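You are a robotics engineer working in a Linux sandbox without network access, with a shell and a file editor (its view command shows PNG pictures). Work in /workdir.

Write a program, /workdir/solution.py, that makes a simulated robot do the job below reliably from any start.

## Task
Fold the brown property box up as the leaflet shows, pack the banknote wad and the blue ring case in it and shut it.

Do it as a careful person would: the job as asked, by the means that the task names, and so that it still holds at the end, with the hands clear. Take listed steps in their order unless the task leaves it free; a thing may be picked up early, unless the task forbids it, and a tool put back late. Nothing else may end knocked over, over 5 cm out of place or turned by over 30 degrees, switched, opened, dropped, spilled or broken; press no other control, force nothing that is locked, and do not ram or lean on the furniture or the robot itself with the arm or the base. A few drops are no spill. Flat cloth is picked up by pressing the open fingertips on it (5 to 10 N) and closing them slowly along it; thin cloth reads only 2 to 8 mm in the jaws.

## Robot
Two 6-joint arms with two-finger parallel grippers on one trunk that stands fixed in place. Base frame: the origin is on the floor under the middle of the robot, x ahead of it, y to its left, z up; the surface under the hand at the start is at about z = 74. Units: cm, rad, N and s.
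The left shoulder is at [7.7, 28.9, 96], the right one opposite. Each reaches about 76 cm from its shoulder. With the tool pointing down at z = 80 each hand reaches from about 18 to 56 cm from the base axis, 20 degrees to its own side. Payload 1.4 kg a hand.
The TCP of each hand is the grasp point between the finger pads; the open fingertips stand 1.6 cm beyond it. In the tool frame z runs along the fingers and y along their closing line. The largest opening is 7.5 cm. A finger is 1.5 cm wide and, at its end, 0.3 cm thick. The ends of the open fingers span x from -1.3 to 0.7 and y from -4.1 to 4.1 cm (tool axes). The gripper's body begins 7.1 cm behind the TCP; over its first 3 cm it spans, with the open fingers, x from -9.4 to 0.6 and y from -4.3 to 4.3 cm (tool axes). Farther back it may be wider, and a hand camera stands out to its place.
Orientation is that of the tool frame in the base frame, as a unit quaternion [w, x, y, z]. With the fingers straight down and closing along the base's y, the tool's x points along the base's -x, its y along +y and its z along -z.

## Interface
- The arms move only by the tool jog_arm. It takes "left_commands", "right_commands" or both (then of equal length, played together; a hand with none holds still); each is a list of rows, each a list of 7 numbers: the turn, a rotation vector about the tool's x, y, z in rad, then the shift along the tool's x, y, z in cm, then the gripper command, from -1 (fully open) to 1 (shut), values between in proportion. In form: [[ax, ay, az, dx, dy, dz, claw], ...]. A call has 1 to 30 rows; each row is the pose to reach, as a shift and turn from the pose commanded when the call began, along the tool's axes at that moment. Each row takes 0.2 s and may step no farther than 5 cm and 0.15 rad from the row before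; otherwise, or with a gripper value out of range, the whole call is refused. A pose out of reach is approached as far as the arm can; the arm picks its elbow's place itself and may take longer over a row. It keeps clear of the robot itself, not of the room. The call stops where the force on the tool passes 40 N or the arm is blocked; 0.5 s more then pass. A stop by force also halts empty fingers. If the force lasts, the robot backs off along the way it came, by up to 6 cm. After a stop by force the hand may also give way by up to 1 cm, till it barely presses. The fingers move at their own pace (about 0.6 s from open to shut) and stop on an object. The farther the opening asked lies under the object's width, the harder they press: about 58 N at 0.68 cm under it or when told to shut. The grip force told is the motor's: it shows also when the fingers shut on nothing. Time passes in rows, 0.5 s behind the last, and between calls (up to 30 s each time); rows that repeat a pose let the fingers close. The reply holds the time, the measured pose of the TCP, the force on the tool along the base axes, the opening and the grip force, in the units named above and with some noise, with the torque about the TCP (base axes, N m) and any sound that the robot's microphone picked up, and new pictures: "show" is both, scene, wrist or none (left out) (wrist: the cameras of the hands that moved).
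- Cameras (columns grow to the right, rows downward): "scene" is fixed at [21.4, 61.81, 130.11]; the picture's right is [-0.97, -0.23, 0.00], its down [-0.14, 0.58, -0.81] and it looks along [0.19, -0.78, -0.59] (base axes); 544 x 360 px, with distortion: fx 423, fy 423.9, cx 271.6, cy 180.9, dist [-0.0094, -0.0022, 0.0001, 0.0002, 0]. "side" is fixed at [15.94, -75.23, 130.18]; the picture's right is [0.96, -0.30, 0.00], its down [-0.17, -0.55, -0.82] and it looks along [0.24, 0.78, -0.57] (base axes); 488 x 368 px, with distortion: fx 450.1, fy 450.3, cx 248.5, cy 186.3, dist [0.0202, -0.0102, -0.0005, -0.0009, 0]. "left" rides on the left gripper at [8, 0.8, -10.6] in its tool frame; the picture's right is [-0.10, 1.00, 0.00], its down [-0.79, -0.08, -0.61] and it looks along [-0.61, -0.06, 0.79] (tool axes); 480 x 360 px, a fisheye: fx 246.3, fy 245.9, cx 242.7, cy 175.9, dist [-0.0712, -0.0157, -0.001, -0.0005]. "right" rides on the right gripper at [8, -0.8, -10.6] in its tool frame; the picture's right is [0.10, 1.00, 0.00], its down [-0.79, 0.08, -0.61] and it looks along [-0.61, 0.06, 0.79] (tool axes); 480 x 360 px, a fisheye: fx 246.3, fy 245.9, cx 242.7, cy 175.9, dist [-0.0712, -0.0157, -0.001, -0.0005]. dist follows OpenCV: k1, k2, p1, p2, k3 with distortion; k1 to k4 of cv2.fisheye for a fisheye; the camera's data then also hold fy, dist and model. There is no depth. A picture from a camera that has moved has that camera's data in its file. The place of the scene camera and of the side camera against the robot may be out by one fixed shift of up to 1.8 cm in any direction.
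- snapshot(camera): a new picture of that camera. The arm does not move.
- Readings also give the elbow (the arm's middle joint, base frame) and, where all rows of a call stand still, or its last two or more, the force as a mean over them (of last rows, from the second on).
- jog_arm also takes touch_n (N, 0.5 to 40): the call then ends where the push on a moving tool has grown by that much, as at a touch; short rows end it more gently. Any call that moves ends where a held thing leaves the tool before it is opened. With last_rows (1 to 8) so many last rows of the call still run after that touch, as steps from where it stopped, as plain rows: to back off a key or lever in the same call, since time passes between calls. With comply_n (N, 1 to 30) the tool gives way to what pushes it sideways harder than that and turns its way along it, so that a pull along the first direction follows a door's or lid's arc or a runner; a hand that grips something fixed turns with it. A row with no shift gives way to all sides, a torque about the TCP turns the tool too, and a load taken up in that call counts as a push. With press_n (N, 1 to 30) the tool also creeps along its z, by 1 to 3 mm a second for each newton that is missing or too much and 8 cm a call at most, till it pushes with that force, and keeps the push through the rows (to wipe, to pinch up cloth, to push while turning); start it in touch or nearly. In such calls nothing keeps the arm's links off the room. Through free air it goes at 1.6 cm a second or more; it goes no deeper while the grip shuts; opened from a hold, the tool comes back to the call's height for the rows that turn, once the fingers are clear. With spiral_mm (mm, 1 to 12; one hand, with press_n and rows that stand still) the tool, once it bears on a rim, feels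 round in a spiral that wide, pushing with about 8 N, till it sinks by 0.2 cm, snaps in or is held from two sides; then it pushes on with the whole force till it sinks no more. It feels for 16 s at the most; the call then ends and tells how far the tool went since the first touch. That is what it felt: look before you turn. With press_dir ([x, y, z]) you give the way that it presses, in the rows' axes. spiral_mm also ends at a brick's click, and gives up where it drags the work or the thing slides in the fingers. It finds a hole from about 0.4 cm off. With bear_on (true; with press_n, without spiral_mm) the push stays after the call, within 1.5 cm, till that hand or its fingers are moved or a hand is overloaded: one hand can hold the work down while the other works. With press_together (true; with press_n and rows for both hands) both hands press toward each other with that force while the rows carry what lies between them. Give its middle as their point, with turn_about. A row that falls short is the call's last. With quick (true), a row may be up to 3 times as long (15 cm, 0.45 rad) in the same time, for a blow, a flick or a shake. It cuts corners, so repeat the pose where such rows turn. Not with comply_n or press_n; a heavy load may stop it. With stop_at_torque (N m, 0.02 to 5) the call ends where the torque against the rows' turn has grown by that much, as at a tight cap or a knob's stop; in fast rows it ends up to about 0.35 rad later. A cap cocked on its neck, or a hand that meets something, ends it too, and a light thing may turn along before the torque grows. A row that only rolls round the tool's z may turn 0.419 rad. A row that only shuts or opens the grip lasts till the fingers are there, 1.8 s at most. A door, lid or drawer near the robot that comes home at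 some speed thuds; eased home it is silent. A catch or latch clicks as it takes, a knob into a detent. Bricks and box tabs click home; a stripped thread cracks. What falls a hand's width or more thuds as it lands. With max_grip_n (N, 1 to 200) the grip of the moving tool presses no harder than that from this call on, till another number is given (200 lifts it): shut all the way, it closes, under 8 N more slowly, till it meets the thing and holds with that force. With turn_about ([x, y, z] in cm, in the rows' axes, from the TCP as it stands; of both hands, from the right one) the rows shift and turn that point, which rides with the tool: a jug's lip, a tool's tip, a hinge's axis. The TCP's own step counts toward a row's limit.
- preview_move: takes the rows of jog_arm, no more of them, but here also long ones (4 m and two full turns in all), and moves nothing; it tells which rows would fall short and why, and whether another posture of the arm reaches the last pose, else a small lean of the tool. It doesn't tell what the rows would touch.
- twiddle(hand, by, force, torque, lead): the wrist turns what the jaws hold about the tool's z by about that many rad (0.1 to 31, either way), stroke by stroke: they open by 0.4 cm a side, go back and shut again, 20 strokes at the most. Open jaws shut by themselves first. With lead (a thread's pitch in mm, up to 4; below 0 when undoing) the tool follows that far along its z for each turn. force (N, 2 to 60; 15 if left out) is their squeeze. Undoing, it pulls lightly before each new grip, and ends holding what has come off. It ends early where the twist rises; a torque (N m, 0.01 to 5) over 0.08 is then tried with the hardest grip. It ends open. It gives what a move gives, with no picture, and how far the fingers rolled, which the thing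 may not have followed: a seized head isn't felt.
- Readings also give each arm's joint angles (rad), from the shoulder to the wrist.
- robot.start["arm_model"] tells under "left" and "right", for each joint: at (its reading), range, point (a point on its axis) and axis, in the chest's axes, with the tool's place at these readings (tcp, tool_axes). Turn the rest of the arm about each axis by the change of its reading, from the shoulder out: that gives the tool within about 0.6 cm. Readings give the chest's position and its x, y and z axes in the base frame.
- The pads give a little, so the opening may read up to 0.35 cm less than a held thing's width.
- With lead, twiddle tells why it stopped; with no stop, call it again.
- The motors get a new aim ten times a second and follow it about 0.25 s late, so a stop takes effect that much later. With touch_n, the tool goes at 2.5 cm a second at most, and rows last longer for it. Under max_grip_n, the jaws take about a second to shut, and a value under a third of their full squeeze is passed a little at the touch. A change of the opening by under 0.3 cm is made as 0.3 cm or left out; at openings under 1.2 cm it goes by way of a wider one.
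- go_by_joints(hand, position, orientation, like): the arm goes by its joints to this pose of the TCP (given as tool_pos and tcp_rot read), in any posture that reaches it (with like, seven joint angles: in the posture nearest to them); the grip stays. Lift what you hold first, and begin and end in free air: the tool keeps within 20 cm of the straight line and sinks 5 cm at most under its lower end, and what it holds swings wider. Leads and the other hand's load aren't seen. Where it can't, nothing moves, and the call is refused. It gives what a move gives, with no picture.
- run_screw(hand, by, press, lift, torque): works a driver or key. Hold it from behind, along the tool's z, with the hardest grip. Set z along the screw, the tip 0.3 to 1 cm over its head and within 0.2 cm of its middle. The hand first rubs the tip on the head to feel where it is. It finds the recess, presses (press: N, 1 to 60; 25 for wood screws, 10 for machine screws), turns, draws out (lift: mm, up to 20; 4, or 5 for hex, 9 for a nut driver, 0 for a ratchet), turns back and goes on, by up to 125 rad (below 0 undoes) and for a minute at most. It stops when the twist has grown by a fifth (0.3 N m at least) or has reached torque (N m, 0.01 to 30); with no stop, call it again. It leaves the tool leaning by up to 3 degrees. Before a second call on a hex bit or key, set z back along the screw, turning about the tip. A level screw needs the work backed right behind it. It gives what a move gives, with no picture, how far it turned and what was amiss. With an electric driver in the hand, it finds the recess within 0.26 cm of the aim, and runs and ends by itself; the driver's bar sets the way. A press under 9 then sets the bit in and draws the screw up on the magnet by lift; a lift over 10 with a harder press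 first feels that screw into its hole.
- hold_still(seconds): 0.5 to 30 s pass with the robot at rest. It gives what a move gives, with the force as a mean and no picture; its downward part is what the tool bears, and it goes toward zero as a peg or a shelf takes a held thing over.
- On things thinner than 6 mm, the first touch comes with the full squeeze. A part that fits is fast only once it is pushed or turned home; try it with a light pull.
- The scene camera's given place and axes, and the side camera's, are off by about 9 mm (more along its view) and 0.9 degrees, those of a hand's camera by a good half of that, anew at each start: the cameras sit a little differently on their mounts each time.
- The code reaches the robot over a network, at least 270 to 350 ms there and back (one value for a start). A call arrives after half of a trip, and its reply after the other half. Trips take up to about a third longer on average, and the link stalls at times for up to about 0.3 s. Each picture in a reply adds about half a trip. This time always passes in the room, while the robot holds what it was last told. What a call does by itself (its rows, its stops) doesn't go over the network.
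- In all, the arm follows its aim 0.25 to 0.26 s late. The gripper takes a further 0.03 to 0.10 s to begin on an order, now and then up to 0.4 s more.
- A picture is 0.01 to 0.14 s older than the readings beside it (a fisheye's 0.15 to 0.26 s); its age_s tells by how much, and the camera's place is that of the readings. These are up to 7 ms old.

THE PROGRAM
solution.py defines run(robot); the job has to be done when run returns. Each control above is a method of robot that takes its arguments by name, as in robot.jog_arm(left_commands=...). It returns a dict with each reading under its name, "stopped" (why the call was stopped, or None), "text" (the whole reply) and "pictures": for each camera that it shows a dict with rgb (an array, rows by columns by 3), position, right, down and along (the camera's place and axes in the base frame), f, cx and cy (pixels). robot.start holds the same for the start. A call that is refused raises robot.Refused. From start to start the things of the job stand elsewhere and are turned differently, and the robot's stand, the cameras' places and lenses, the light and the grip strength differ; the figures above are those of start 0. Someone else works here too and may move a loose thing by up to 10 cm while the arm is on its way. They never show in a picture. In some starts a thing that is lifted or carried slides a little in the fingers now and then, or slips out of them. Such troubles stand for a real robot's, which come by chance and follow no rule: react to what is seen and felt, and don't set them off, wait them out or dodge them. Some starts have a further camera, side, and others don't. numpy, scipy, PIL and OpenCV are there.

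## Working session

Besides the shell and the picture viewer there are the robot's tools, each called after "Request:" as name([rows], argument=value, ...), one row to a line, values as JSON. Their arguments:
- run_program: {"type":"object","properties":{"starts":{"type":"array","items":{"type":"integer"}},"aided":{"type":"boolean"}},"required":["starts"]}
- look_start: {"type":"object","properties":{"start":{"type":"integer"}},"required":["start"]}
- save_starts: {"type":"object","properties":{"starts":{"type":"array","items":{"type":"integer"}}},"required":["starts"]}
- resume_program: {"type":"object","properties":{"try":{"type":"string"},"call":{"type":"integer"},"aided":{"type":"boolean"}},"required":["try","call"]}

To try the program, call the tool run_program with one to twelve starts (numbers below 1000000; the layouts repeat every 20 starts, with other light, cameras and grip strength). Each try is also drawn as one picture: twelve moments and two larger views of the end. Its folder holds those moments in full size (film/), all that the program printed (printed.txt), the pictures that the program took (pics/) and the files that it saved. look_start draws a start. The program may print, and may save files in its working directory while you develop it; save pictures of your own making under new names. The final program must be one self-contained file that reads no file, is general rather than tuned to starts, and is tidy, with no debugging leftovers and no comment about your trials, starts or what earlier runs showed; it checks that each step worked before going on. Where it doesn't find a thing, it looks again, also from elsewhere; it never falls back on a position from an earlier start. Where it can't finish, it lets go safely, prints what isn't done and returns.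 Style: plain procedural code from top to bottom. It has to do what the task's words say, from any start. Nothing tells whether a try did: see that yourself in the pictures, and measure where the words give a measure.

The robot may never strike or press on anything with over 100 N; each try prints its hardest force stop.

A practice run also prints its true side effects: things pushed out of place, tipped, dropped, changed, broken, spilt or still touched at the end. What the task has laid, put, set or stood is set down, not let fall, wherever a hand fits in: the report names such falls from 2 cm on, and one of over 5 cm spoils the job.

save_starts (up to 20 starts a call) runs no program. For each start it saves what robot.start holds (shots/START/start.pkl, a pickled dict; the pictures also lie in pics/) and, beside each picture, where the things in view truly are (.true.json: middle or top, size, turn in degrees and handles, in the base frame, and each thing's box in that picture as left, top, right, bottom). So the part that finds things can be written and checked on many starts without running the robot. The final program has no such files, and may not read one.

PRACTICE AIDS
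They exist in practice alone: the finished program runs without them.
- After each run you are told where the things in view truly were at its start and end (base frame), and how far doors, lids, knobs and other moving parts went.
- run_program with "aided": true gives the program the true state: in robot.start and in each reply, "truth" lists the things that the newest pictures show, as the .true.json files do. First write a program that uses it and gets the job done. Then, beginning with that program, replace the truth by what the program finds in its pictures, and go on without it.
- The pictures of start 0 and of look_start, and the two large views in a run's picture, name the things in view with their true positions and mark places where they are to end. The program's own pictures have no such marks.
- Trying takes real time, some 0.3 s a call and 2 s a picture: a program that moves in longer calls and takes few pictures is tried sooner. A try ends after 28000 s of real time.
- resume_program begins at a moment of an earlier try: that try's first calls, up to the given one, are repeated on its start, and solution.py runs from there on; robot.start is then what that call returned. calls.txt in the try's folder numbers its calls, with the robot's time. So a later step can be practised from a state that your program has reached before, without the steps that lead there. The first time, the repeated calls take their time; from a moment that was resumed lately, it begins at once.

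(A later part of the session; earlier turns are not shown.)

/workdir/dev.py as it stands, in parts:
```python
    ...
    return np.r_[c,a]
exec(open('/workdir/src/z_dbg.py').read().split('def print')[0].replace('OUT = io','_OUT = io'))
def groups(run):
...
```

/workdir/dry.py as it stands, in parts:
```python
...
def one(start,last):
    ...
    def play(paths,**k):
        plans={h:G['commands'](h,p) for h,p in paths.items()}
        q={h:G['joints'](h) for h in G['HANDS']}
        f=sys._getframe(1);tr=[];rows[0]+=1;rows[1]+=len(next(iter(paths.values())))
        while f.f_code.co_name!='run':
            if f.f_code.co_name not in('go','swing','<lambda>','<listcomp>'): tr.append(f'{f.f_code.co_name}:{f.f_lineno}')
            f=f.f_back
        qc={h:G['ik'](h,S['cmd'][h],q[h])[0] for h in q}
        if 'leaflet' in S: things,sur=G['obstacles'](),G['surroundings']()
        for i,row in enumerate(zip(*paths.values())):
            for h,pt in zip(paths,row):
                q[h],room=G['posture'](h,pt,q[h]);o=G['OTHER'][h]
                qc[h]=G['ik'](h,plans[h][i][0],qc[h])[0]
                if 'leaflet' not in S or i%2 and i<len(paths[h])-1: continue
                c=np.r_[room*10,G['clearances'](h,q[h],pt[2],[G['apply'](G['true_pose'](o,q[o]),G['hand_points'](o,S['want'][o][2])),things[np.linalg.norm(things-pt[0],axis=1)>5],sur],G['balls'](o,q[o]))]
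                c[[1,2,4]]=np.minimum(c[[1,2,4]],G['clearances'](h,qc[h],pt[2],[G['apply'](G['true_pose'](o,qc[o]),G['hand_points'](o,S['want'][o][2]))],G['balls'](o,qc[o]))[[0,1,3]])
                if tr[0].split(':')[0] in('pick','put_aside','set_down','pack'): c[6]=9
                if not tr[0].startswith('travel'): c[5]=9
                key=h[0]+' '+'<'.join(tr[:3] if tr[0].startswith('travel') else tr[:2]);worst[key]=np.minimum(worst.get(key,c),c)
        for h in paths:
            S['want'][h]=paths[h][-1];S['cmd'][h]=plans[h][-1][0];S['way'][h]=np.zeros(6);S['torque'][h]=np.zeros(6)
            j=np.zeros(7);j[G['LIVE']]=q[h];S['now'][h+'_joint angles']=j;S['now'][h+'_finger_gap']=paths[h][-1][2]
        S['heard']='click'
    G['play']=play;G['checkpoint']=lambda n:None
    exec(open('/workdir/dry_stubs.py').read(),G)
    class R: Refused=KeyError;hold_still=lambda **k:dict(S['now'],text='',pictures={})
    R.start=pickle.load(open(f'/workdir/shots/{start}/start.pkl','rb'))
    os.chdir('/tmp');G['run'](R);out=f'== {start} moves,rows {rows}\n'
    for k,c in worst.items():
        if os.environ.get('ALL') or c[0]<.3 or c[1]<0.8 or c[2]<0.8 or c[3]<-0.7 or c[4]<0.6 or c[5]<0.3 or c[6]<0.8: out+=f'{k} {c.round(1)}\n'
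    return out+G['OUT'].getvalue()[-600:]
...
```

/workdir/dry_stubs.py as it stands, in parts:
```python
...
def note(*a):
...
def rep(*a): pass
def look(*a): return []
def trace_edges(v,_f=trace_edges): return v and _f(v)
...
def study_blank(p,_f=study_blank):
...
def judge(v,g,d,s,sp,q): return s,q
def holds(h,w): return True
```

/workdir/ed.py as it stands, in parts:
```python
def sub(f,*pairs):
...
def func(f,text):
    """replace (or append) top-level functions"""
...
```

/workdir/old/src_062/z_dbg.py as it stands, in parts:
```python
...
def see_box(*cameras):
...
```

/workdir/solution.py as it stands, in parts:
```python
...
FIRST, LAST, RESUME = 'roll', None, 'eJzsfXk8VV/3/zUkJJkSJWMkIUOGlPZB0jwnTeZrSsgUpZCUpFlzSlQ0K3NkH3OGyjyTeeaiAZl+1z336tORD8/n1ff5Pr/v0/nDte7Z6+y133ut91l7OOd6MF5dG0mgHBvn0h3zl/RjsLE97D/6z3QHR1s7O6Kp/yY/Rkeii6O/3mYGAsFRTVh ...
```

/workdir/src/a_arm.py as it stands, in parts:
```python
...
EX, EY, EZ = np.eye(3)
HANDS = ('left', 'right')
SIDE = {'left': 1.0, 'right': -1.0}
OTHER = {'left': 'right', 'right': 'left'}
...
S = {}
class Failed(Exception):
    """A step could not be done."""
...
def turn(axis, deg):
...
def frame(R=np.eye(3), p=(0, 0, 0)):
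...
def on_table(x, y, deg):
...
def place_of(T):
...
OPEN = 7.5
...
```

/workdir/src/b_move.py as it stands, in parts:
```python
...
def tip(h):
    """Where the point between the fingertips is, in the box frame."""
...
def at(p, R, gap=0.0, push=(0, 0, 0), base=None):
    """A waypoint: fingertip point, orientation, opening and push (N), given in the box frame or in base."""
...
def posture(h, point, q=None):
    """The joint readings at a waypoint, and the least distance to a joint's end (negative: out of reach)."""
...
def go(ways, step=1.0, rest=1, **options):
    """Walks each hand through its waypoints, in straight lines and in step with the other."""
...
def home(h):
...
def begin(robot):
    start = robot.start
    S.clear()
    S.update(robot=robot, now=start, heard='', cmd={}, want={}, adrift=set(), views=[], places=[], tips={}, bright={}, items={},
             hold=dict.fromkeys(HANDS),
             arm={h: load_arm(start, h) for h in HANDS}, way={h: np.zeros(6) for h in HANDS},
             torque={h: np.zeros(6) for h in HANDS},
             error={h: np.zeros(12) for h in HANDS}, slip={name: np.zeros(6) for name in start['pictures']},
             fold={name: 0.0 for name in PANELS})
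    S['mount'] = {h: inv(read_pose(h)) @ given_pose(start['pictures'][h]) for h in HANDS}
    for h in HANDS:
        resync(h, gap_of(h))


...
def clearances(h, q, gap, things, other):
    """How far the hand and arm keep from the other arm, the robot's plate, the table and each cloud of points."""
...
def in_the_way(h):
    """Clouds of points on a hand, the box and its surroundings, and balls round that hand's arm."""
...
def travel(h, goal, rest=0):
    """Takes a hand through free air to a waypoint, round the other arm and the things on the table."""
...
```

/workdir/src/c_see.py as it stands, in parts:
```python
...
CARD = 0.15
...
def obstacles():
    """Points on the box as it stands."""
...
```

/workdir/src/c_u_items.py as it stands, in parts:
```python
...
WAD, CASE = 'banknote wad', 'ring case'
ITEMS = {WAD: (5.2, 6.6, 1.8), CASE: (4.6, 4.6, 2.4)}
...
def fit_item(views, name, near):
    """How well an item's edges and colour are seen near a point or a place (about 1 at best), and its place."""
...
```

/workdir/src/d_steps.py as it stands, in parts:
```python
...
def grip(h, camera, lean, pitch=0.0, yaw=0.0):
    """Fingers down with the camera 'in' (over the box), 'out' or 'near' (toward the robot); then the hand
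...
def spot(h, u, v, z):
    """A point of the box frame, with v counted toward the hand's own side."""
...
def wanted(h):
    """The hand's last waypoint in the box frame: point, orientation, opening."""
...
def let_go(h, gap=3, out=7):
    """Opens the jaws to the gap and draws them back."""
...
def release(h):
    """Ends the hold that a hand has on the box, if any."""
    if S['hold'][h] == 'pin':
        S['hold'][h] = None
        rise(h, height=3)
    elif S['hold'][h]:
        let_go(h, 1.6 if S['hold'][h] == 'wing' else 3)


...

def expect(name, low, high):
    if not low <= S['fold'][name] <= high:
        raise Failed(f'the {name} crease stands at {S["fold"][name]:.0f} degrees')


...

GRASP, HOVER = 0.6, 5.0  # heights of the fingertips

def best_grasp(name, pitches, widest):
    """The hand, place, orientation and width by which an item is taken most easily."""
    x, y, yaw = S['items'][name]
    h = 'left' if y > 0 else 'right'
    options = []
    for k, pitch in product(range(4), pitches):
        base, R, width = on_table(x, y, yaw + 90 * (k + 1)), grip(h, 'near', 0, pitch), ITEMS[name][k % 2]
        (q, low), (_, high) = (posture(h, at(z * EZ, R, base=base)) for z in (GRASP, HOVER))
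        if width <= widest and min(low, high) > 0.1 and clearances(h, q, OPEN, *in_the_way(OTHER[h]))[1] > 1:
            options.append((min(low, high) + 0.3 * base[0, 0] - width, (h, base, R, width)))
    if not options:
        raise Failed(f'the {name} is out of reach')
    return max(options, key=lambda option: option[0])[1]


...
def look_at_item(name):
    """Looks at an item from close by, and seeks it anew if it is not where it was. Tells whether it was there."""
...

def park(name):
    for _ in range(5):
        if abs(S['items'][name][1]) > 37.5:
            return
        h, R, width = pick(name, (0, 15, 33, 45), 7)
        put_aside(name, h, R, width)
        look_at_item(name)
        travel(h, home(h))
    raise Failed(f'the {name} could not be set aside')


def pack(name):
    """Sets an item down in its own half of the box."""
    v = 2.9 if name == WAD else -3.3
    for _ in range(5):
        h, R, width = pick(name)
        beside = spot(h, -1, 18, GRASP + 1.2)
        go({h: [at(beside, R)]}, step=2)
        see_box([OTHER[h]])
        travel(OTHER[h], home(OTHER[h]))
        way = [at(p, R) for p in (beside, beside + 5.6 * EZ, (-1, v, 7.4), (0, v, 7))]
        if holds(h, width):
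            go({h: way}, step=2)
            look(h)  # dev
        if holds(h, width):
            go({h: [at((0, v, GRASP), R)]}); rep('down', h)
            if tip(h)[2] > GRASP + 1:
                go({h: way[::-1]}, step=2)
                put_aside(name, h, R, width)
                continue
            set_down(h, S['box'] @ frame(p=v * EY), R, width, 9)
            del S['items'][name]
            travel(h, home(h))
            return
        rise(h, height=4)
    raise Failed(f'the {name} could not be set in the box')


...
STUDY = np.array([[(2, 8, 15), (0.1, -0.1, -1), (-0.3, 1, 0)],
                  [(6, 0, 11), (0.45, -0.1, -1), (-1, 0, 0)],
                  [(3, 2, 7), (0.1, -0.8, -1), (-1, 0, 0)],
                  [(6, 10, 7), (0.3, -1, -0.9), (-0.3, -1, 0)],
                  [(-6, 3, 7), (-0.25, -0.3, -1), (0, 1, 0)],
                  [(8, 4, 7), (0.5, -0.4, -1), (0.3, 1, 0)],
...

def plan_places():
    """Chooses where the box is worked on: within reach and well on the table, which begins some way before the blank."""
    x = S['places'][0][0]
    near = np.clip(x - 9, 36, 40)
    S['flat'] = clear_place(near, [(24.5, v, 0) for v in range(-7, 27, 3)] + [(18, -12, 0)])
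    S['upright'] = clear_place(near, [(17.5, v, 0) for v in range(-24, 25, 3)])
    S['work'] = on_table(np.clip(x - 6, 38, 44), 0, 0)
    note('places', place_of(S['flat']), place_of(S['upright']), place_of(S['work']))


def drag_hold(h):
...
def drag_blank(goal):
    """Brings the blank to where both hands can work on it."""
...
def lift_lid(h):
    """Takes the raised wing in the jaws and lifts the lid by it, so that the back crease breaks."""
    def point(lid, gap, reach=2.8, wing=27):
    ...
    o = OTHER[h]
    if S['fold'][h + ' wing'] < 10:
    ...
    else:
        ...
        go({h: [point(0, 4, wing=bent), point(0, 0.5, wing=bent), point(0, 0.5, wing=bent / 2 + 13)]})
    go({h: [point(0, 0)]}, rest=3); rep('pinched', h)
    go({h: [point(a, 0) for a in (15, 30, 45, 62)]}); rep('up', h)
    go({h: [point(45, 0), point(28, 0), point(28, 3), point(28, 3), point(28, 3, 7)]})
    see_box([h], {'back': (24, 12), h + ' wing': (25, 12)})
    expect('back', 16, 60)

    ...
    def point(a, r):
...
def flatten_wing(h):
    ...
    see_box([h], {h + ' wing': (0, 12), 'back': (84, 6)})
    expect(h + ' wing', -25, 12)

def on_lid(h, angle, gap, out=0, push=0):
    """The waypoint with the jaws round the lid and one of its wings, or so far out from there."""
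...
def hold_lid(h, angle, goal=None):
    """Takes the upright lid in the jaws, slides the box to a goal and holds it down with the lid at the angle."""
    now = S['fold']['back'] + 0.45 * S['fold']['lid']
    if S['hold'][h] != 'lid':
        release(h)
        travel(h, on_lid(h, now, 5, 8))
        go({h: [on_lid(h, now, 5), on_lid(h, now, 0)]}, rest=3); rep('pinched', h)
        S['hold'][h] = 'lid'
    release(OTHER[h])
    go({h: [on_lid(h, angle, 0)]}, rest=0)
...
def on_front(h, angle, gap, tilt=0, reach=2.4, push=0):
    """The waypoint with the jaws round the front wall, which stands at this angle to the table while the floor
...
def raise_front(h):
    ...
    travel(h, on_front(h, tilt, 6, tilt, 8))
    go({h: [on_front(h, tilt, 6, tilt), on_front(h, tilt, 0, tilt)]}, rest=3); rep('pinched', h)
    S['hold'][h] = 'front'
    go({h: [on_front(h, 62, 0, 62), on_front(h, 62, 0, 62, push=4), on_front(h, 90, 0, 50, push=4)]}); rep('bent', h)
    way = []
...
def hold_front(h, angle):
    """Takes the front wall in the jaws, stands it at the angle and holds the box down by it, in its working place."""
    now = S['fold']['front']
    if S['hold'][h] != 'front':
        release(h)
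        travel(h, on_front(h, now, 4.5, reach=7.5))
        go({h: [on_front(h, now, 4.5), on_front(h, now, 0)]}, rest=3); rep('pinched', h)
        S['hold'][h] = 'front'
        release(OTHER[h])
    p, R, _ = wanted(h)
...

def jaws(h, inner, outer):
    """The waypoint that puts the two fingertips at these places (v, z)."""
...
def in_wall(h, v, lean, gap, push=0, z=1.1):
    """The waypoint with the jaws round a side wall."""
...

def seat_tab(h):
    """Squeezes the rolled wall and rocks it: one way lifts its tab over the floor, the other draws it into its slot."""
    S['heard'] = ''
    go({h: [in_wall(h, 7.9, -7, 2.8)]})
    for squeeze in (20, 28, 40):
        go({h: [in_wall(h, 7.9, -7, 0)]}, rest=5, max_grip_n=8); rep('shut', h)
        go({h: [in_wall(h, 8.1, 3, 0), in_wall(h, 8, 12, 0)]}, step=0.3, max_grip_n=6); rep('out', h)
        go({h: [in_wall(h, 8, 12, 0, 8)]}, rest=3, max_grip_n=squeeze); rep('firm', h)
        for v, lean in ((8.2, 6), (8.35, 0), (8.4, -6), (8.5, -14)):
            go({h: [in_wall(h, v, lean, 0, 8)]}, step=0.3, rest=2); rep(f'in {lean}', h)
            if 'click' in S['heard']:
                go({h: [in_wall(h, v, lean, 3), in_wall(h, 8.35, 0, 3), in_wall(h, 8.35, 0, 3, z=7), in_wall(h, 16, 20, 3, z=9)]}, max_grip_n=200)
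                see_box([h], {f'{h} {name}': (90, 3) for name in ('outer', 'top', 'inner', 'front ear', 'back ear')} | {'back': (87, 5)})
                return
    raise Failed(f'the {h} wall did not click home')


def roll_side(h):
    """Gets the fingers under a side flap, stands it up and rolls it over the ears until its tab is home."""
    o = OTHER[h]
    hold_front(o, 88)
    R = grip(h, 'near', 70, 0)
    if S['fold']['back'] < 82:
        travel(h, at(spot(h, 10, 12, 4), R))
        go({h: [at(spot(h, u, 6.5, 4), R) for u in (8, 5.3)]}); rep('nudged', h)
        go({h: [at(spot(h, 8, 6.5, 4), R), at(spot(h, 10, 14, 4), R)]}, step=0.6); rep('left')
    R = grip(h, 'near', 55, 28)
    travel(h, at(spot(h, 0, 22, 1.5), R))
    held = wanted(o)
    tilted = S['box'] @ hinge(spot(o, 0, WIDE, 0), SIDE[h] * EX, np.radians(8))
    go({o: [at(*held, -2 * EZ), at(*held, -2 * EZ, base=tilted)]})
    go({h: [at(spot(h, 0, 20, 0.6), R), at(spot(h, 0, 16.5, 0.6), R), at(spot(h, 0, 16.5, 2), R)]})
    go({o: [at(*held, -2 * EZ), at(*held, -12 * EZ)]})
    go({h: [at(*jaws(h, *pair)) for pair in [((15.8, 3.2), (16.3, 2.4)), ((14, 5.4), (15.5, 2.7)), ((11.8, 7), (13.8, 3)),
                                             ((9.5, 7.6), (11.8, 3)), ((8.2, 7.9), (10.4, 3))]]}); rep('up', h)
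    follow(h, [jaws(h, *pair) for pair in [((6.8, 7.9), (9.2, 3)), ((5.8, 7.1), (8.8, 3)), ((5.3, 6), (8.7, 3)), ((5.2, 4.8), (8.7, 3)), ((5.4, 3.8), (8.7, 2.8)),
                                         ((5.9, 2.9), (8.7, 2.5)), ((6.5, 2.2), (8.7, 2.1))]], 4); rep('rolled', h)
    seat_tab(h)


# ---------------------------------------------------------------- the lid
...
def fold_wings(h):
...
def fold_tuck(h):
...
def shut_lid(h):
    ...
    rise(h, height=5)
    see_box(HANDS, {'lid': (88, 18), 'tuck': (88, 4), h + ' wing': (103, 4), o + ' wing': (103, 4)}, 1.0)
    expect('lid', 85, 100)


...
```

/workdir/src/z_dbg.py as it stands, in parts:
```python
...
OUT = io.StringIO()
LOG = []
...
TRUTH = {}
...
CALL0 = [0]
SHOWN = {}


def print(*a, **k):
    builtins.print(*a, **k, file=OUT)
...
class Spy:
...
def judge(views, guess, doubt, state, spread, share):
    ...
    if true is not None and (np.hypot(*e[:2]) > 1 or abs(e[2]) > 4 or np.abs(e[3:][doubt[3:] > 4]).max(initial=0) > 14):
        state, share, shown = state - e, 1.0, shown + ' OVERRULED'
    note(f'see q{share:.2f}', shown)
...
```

View /workdir/m.png

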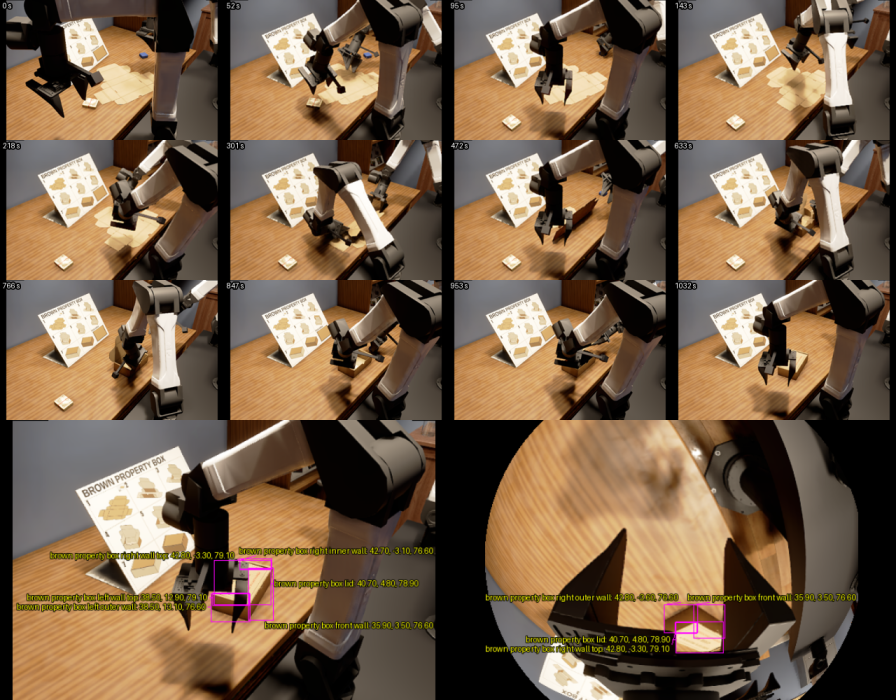

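```bash
cd /workdir && export OMP_NUM_THREADS=1 OPENBLAS_NUM_THREADS=1; rm src/y_exp.py; cat > src/e_main.py <<'E'
# ---------------------------------------------------------------- the job

def steps_left():
    """What is still to do, in order: words for it, the creases it may move, its function and that one's arguments."""
    fold, walled = S['fold'], all(map(rolled, HANDS))
    steps = [('work' not in S, 'find the things', (), lay_out)]
    steps += [(not walled and not parked(name), f'set the {name} aside', (), park, name) for name in S['items']]
    steps += [(not S['studied'], 'lay the flat box out', (), settle_blank),
              (fold['back'] < 14, 'fold the back wall up', ('back', 'left wing'), lift_lid, 'left'),
              (fold['back'] < 55, 'fold the back wall up', ('back', 'lid', 'left wing'), raise_back, 'left'),
              (fold['left wing'] > 14 and not walled, 'straighten the lid', ('back', 'left wing'), flatten_wing, 'left'),
              (fold['front'] < 20 or fold['floor'] > 10, 'fold the front wall up', ('floor', 'front', 'back'), raise_front, 'left')]
    steps += [(fold[f'{h} {wall} ear'] < 78, 'fold the ears in', ('front', 'back', 'lid', f'{h} {wall} ear'), fold_ear, h, wall)
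              for wall in ('front', 'back') for h in HANDS[::-1]]
    steps += [(not rolled(h), f'roll the {h} wall in', ('front', 'back') + side_creases(h), roll_side, h) for h in HANDS[::-1]]
    steps += [(name not in S['packed'], f'pack the {name}', ('lid',), pack, name) for name in ITEMS]
    steps += [(not is_shut(), 'shut the lid', ('lid', 'tuck', 'left wing', 'right wing'), close_box, 'left')]
    return [step[1:] for step in steps if step[0]]


def clear_hands():
    """Lets go of everything and takes both hands out of the way."""
    for h in HANDS:
        if not S['hold'][h] and cdist([S['want'][h][0]], obstacles()).min() < 3:
            let_go(h)
    for h in HANDS:
        release(h)
    for h in HANDS:
        travel(h, home(h))


def work():
    """Takes step after step. After one that fails, it lets go and sees how the box stands before it goes on."""
    failures, unsure = [], None
    while steps_left():
        words, creases, step, *arguments = steps_left()[0]
        if checkpoint(step, arguments, unsure): break  # dev
        try:
            if unsure is None:
                step(*arguments)
            elif 'work' in S:
                clear_hands()
                if S['studied']:
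                    see_box(HANDS, {name: (S['fold'][name], 36) for name in unsure}, 2.0)
            unsure = None
        except (Failed, S['robot'].Refused) as trouble:
            print(f'Trying to {words}: {trouble}.'); note(where())
            failures.append(words)
            unsure = creases
            if failures.count(words) > 4 or len(failures) > 12:
                return


def run(robot):
    begin(robot)
    try:
        work()
    finally:
        left = dict.fromkeys(step[0] for step in steps_left())
        print('Not done: ' + ', '.join(left) + '.' if left else 'The box is folded, packed and shut.')
        for _ in range(3 if 'work' in S else 0):
            try:
                clear_hands()
                break
            except (Failed, robot.Refused) as trouble:
                print(f'Trying to clear the hands: {trouble}.')


E
cat > _e.py <<'E'
import ed
ed.sub('b_move.py', "items={},\n             hold=dict.fromkeys(HANDS),", "items={},\n             packed=[], studied=False, hold=dict.fromkeys(HANDS),")
ed.sub('d_steps.py', "[(17.5, v, 0) for v in range(-24", "[(16.5, v, 0) for v in range(-24",
"        if abs(S['items'][name][1]) > 37.5:\n", "        if parked(name):\n",
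"def park(name):", "def parked(name):\n    return abs(S['items'][name][1]) > 37.5\n\n\ndef park(name):",
"            del S['items'][name]\n", "            look(h)  # dev\n            del S['items'][name]\n            S['packed'].append(name)\n",
"    plan_places()\n\n\n", "    plan_places()\n\n\ndef settle_blank():\n    drag_blank(S['flat'])\n    study_blank(STUDY)\n    S['studied'] = True\n\n\n",
"def jaws(h, inner, outer):", '''def side_creases(h):
    return tuple(f'{h} {name}' for name in ('outer', 'top', 'inner', 'front ear', 'back ear'))


def rolled(h):
    outer, top, inner = (S['fold'][name] for name in side_creases(h)[:3])
    return outer > 80 and outer + top + inner > 255


def jaws(h, inner, outer):''',
'''    now = S['fold']['front']
    if S['hold'][h] != 'front':
        release(h)
        travel(h, on_front(h, now, 4.5, reach=7.5))
        go({h: [on_front(h, now, 4.5), on_front(h, now, 0)]}, rest=3); rep('pinched', h)
        S['hold'][h] = 'front'
''', '''    now, gap = max(S['fold']['front'], 68), np.interp(S['fold']['front'], [45, 68], [7.4, 4.5])
    if S['hold'][h] != 'front':
        release(h)
        travel(h, on_front(h, now, gap, reach=7.5))
        pinch(h, [on_front(h, now, gap), on_front(h, now, 0)], 'front')
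''',
'''    go({h: [on_front(h, tilt, 6, tilt), on_front(h, tilt, 0, tilt)]}, rest=3); rep('pinched', h)
    S['hold'][h] = 'front'
''', '''    pinch(h, [on_front(h, tilt, 6, tilt), on_front(h, tilt, 0, tilt)], 'front')
''',
'''        go({h: [on_lid(h, now, 5), on_lid(h, now, 0)]}, rest=3); rep('pinched', h)
        S['hold'][h] = 'lid'
''', '''        pinch(h, [on_lid(h, now, 5), on_lid(h, now, 0)], 'lid')
''',
"    go({h: [point(0, 0)]}, rest=3); rep('pinched', h)\n", "    pinch(h, [point(0, 0)])\n",
"def expect(name, low, high):", '''def pinch(h, way, hold=None):
    """Goes along a way at whose end the jaws shut on the card, and keeps note of the hold."""
    go({h: way}, rest=3, max_grip_n=200); rep('pinched', h)
    if gap_of(h) < CARD / 3:
        raise Failed('the jaws missed the card')
    S['hold'][h] = hold


def expect(name, low, high):''',
"    expect('back', 16, 60)", "    expect('back', 14, 60)",
"    expect(h + ' wing', -25, 12)", "    expect(h + ' wing', -25, 14)",
'''    elif S['hold'][h]:
        let_go(''', '''    elif S['hold'][h] in ITEMS:
        put_aside(h)
    elif S['hold'][h]:
        let_go(''')
ed.func('d_steps.py', '''
def seat_tab(h):
    """Squeezes the rolled wall and rocks it: one way lifts its tab over the floor, the other draws it into its slot."""
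    S['heard'] = ''
    go({h: [in_wall(h, 7.9, -7, 2.8)]})
    for _ in range(3):
        go({h: [in_wall(h, 7.9, -7, 0)]}, rest=5, max_grip_n=8); rep('f shut', h)
        go({h: [in_wall(h, 8.1, 3, 0), in_wall(h, 8, 10, 0)]}, step=0.3); rep('f out', h)
        go({h: [in_wall(h, 8, 10, 0, 8)]}, rest=3, max_grip_n=45)
        for v, lean in ((8.35, 0), (8.4, -7), (8.5, -14), (8.65, -19), (8.8, -24)):
            go({h: [in_wall(h, v, lean, 0, 8)]}, step=0.3, rest=2); rep(f'f in {lean}', h)
            if 'click' in S['heard']:
                rep(f'seated {lean}')
                go({h: [in_wall(h, v, lean, 3), in_wall(h, 8.35, 0, 3), in_wall(h, 8.35, 0, 3, z=7), in_wall(h, 16, 20, 3, z=9)]},
                   max_grip_n=200)
                return
            if gap_of(h) > 0.9 - 0.07 * lean:
                break
    raise Failed(f'the {h} wall did not click home')


def best_grasp(name, pitches, widest):
    """The hand, place and orientation by which an item is taken most easily."""
    x, y, yaw = S['items'][name]
    h = 'left' if y > 0 else 'right'
    options = []
    for k, pitch in product(range(4), pitches):
        base, R, width = on_table(x, y, yaw + 90 * (k + 1)), grip(h, 'near', 0, pitch), ITEMS[name][k % 2]
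        (q, low), (_, high) = (posture(h, at(z * EZ, R, base=base)) for z in (GRASP, HOVER))
        if width <= widest and min(low, high) > 0.1 and clearances(h, q, OPEN, *in_the_way(OTHER[h]))[1] > 1:
            options.append((min(low, high) + 0.3 * base[0, 0] - width, (h, base, R, width)))
    if not options:
        raise Failed(f'the {name} is out of reach')
    return max(options, key=lambda option: option[0])[1]


def holds(h):
    """Whether a hand still has its item."""
    if gap_of(h) < 1.3:
        S['hold'][h] = None
    return S['hold'][h] is not None


def pick(name, pitches=(33,), widest=6):
    """Takes an item by its sides and lifts it a little. Gives the hand."""
    for _ in range(8):
        if not look_at_item(name):
            continue
        h, base, S['grasp'], width = best_grasp(name, pitches, widest)
        over, on = (at(z * EZ, S['grasp'], OPEN, base=base) for z in (HOVER, GRASP))
        travel(h, over)
        go({h: [on]})
        go({h: [at(GRASP * EZ, S['grasp'], base=base)]}, rest=5, max_grip_n=20); rep('grip', h)
        if abs(gap_of(h) - width) < 0.4 and tip(h)[2] < GRASP + 0.5:
            S['hold'][h] = name
            go({h: [at(CARRY * EZ, S['grasp'], base=base)]})
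            return h
        go({h: [on, over]}, step=2, max_grip_n=200)
    raise Failed(f'the {name} could not be picked up')


def set_down(h, base, height):
    """Lowers what the hand holds, lets go of it and rises."""
    go({h: [at(GRASP * EZ, S['grasp'], base=base)]})
    gap = min(gap_of(h) + 0.8, OPEN)
    S['hold'][h] = None
    go({h: [at(GRASP * EZ, S['grasp'], gap, base=base)]}, rest=3)
    go({h: [at(height * EZ, S['grasp'], gap, base=base)]}, step=2, max_grip_n=200)


def put_aside(h):
    """Sets the item that a hand holds where the hands do not pass while they fold the box."""
    name, narrow = S['hold'][h], gap_of(h) < 6
    goal = on_table(45, SIDE[h] * 39.5, 0 if narrow else -SIDE[h] * 45)
    p, R, _ = wanted(h)
    if S['studied'] and abs(p[1]) < 14:
        go({h: [at(q, R) for q in ((p[0], p[1], OVER_WALL), spot(h, -1, 18, OVER_WALL), spot(h, -1, 18, CARRY))]}, step=2)
    go({h: [at(CARRY * EZ, S['grasp'], base=goal)]}, step=2)
    set_down(h, goal, HOVER)
    S['items'][name] = place_of(goal) + [0, 0, 90 * narrow]


def park(name):
    h = pick(name, (0, 15, 33, 45), 7)
    put_aside(h)
    look_at_item(name)
    travel(h, home(h))
    if not parked(name):
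        raise Failed(f'the {name} slipped on the way')


def pack(name):
    """Sets an item down in its own half of the box."""
    v = 2.9 if name == WAD else -3.3
    clear_hands()
    h = pick(name)
    go({h: [at(spot(h, -1, 18, CARRY), S['grasp'])]}, step=2)
    see_box([OTHER[h]])
    travel(OTHER[h], home(OTHER[h]))
    if holds(h):
        go({h: [at(p, S['grasp']) for p in (spot(h, -1, 18, OVER_WALL), (-1, v, OVER_WALL), (0, v, OVER_WALL - 0.4))]}, step=2)
        look(h)  # dev
    if not holds(h):
        raise Failed(f'the {name} slipped on the way')
    go({h: [at((0, v, GRASP), S['grasp'])]}); rep('down', h)
    if tip(h)[2] > GRASP + 1:
        raise Failed(f'the {name} did not go in')
    set_down(h, S['box'] @ frame(p=v * EY), 9)
    fit_item([trace_edges(look(h)[0])], name, place_of(S['box'] @ frame(turn(EZ, 90), v * EY)))  # dev
    del S['items'][name]
    S['packed'].append(name)
    travel(h, home(h))


def is_shut():
    return S['fold']['back'] + S['fold']['lid'] > 175


def close_box(h):
    fold_wings(h)
    fold_tuck(h)
    shut_lid(h)
    if not is_shut():
        raise Failed('the lid stands open')
''')
ed.sub('d_steps.py', "    expect('lid', 85, 100)\n", "", "GRASP, HOVER = 0.6, 5.0  #", "GRASP, CARRY, HOVER, OVER_WALL = 0.6, 1.8, 5.0, 7.4  #",
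'"""The hand, place and orientation by which', '"""The hand, place, orientation and width by which',
"    seat_tab(h)\n", '''    seat_tab(h)
    see_box([h], {'back': (87, 5), **{name: (90, 3) for name in side_creases(h)}})
    if not rolled(h):
        raise Failed(f'the {h} wall has sprung open')
''', "'lid': (88, 18), 'tuck'", "'back': (90, 2), 'lid': (88, 18), 'tuck'")
ed.func('z_dbg.py', '''
def where():
    return ' < '.join(f'{f.name}:{f.lineno}' for f in traceback.extract_tb(sys.exc_info()[2])[:0:-1])


def checkpoint(step, args, unsure):
    name = '_'.join([step.__name__] + [a[0] for a in args]) if unsure is None else 'recover'
    rep('== before ' + name)
    if name == LAST or (unsure is not None and STOP): DONE.append(1)
    st = {a: b for a, b in S.items() if a not in ('robot', 'heard')}
    st['now'] = {a: b for a, b in S['now'].items() if a != 'pictures'}
    if S['studied']: st['bright'] = {}
    st['heard'] = ''
    SHOWN[name] = SHOWN.get(name, 0) + 1
    pickle.dump((CALL0[0] + len(LOG), st), open(f'ck_{name}{SHOWN[name] if SHOWN[name] > 1 else ""}.pkl', 'wb'))
    return bool(DONE)


def run(robot, real_run=run, real_begin=begin):
    global begin
    spy = Spy(robot)
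    TRUTH.update({t['name']: t for t in robot.start.get('truth') or []})
    t0 = time.process_time()
    if RESUME:
        CALL0[0], st = pickle.loads(zlib.decompress(base64.b64decode(RESUME)))
        begin = lambda robot: S.update(st, robot=spy)
    try:
        real_run(spy)
    except Exception:
        print(where(), repr(sys.exc_info()[1]))
    finally:
        rep(f'END cpu {time.process_time() - t0:.0f}')
        pickle.dump(LOG, open('log.pkl', 'wb'))
        open('out.txt', 'w').write(OUT.getvalue())
''')
ed.sub('z_dbg.py', "SHOWN = {}\n", "SHOWN = {}\nDONE = []\nSTOP = False\n", "state, share, shown = state - e, 1.0, shown + ' OVERRULED'", "shown += ' WRONG'")
ed.sub('/workdir/dry.py', "G['checkpoint']=lambda n:None", "G['checkpoint']=lambda s,a,u:u is not None or '_'.join([s.__name__]+[x[0] for x in a])==last", "f.f_code.co_name!='run'", "f.f_code.co_name not in('run','work')")
ed.sub('/workdir/dry_stubs.py', "def holds(h,w): return True", """def holds(h): return True
def gap_of(h):
    g=S['now'][h+'_finger_gap'];c=sys._getframe(1)
    return c.f_locals['width'] if c.f_code.co_name=='pick' else max(g,0.14)""")
E
python3 _e.py; ./dry.py 5,15,3,16,2,13 | cut -c1-200
```

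```text
room*10,arm,slab,table,hand,box,things
== 5 moves,rows [316, 2884]
The box is folded, packed and shut.
== 15 moves,rows [305, 2839]
The box is folded, packed and shut.
== 3 moves,rows [303, 2807]
r travel:449<fold_ear:1596 [ 4.3 13.   2.5  1.2 10.2  3.4 -0.1]
r fold_ear:1597 [ 4.4 11.3  8.2  1.2  9.   9.   0.5]
The box is folded, packed and shut.
== 16 moves,rows [140, 1431]
Trying to fold the ears in: the left hand cannot reach [53. 14. 86.].
Not done: fold the ears in, roll the right wall in, roll the left wall in, pack the banknote wad, pack the ring case, shut the lid.
== 2 moves,rows [303, 2819]
The box is folded, packed and shut.
== 13 moves,rows [318, 2864]
The box is folded, packed and shut.
```

```bash
cd /workdir && export OMP_NUM_THREADS=1 OPENBLAS_NUM_THREADS=1; cat > _e.py <<'E'
import ed
ed.sub('d_steps.py', "[(16.5, v, 0) for v in range(-24", "[(17, v, 0) for v in range(-24",
"    now = S['fold']['back'] + 0.45 * S['fold']['lid']\n", "    now = max(S['fold']['back'] + 0.45 * S['fold']['lid'], 79)\n",
"on_lid(h, now, 5, 8)", "on_lid(h, now, 6.5, 8)", "[on_lid(h, now, 5),", "[on_lid(h, now, 6.5),", "np.clip(x - 6, 38, 44)", "np.clip(x - 6.5, 38, 43)")
E
python3 _e.py; ALL=1 N=places ./dry.py 16 | grep -e hold_lid -e places -e folded -e Trying| cut -c1-200;  ./dry.py 3,7,8,12,18,14 | cut -c1-200; ./build.py
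```

```text
l travel:449<hold_lid:1511<fold_ear:1592 [ 2.7 12.1 10.4  9.1  8.3  2.3 10.6]
l pinch:1183<hold_lid:1512 [ 3.3 15.5 27.8  5.1 10.2  9.  10.6]
l hold_lid:1514<fold_ear:1592 [ 5.2 17.8 27.2  5.4 15.4  9.  12.9]
l hold_lid:1517<fold_ear:1592 [ 5.2 16.5 24.1  5.4 13.7  9.  12.8]
r travel:449<see_box:981<hold_lid:1518 [ 5.1 17.   5.5  7.3 13.2  4.8 17.3]
r travel:449<hold_lid:1511<fold_ear:1592 [ 5.1 22.6  8.3  9.4 17.7  2.8 10.1]
r pinch:1183<hold_lid:1512 [ 5.1 16.5 25.1  5.4 12.6  9.  10.1]
r hold_lid:1514<fold_ear:1592 [ 5.4 22.7 25.4  5.4 17.7  9.  12.8]
r hold_lid:1517<fold_ear:1592 [ 5.4 22.7 23.6  5.4 17.7  9.  12.8]
l travel:449<see_box:981<hold_lid:1518 [ 5.3 21.7  8.   9.2 16.9  2.2 10.8]
r travel:449<hold_lid:1511<fold_wings:1695 [ 4.9 39.3 13.6  9.6 32.1  3.9 28.6]
r hold_lid:1514<fold_wings:1695 [ 5.5 33.8 26.6  5.6 30.   9.  27.4]
r hold_lid:1517<fold_wings:1695 [ 5.5 33.8 25.3  5.6 30.2  9.  27.4]
[0] places [40.  0.  0.] [40.  0.  0.] [43.  0.  0.]
The box is folded, packed and shut.
room*10,arm,slab,table,hand,box,things
== 3 moves,rows [303, 2807]
r travel:449<fold_ear:1596 [ 4.3 13.   2.5  1.2 10.2  3.4  0.4]
The box is folded, packed and shut.
== 7 moves,rows [313, 2863]
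The box is folded, packed and shut.
== 8 moves,rows [314, 2848]
The box is folded, packed and shut.
== 12 moves,rows [316, 2916]
The box is folded, packed and shut.
== 18 moves,rows [316, 2861]
The box is folded, packed and shut.
== 14 moves,rows [305, 2855]
The box is folded, packed and shut.
```

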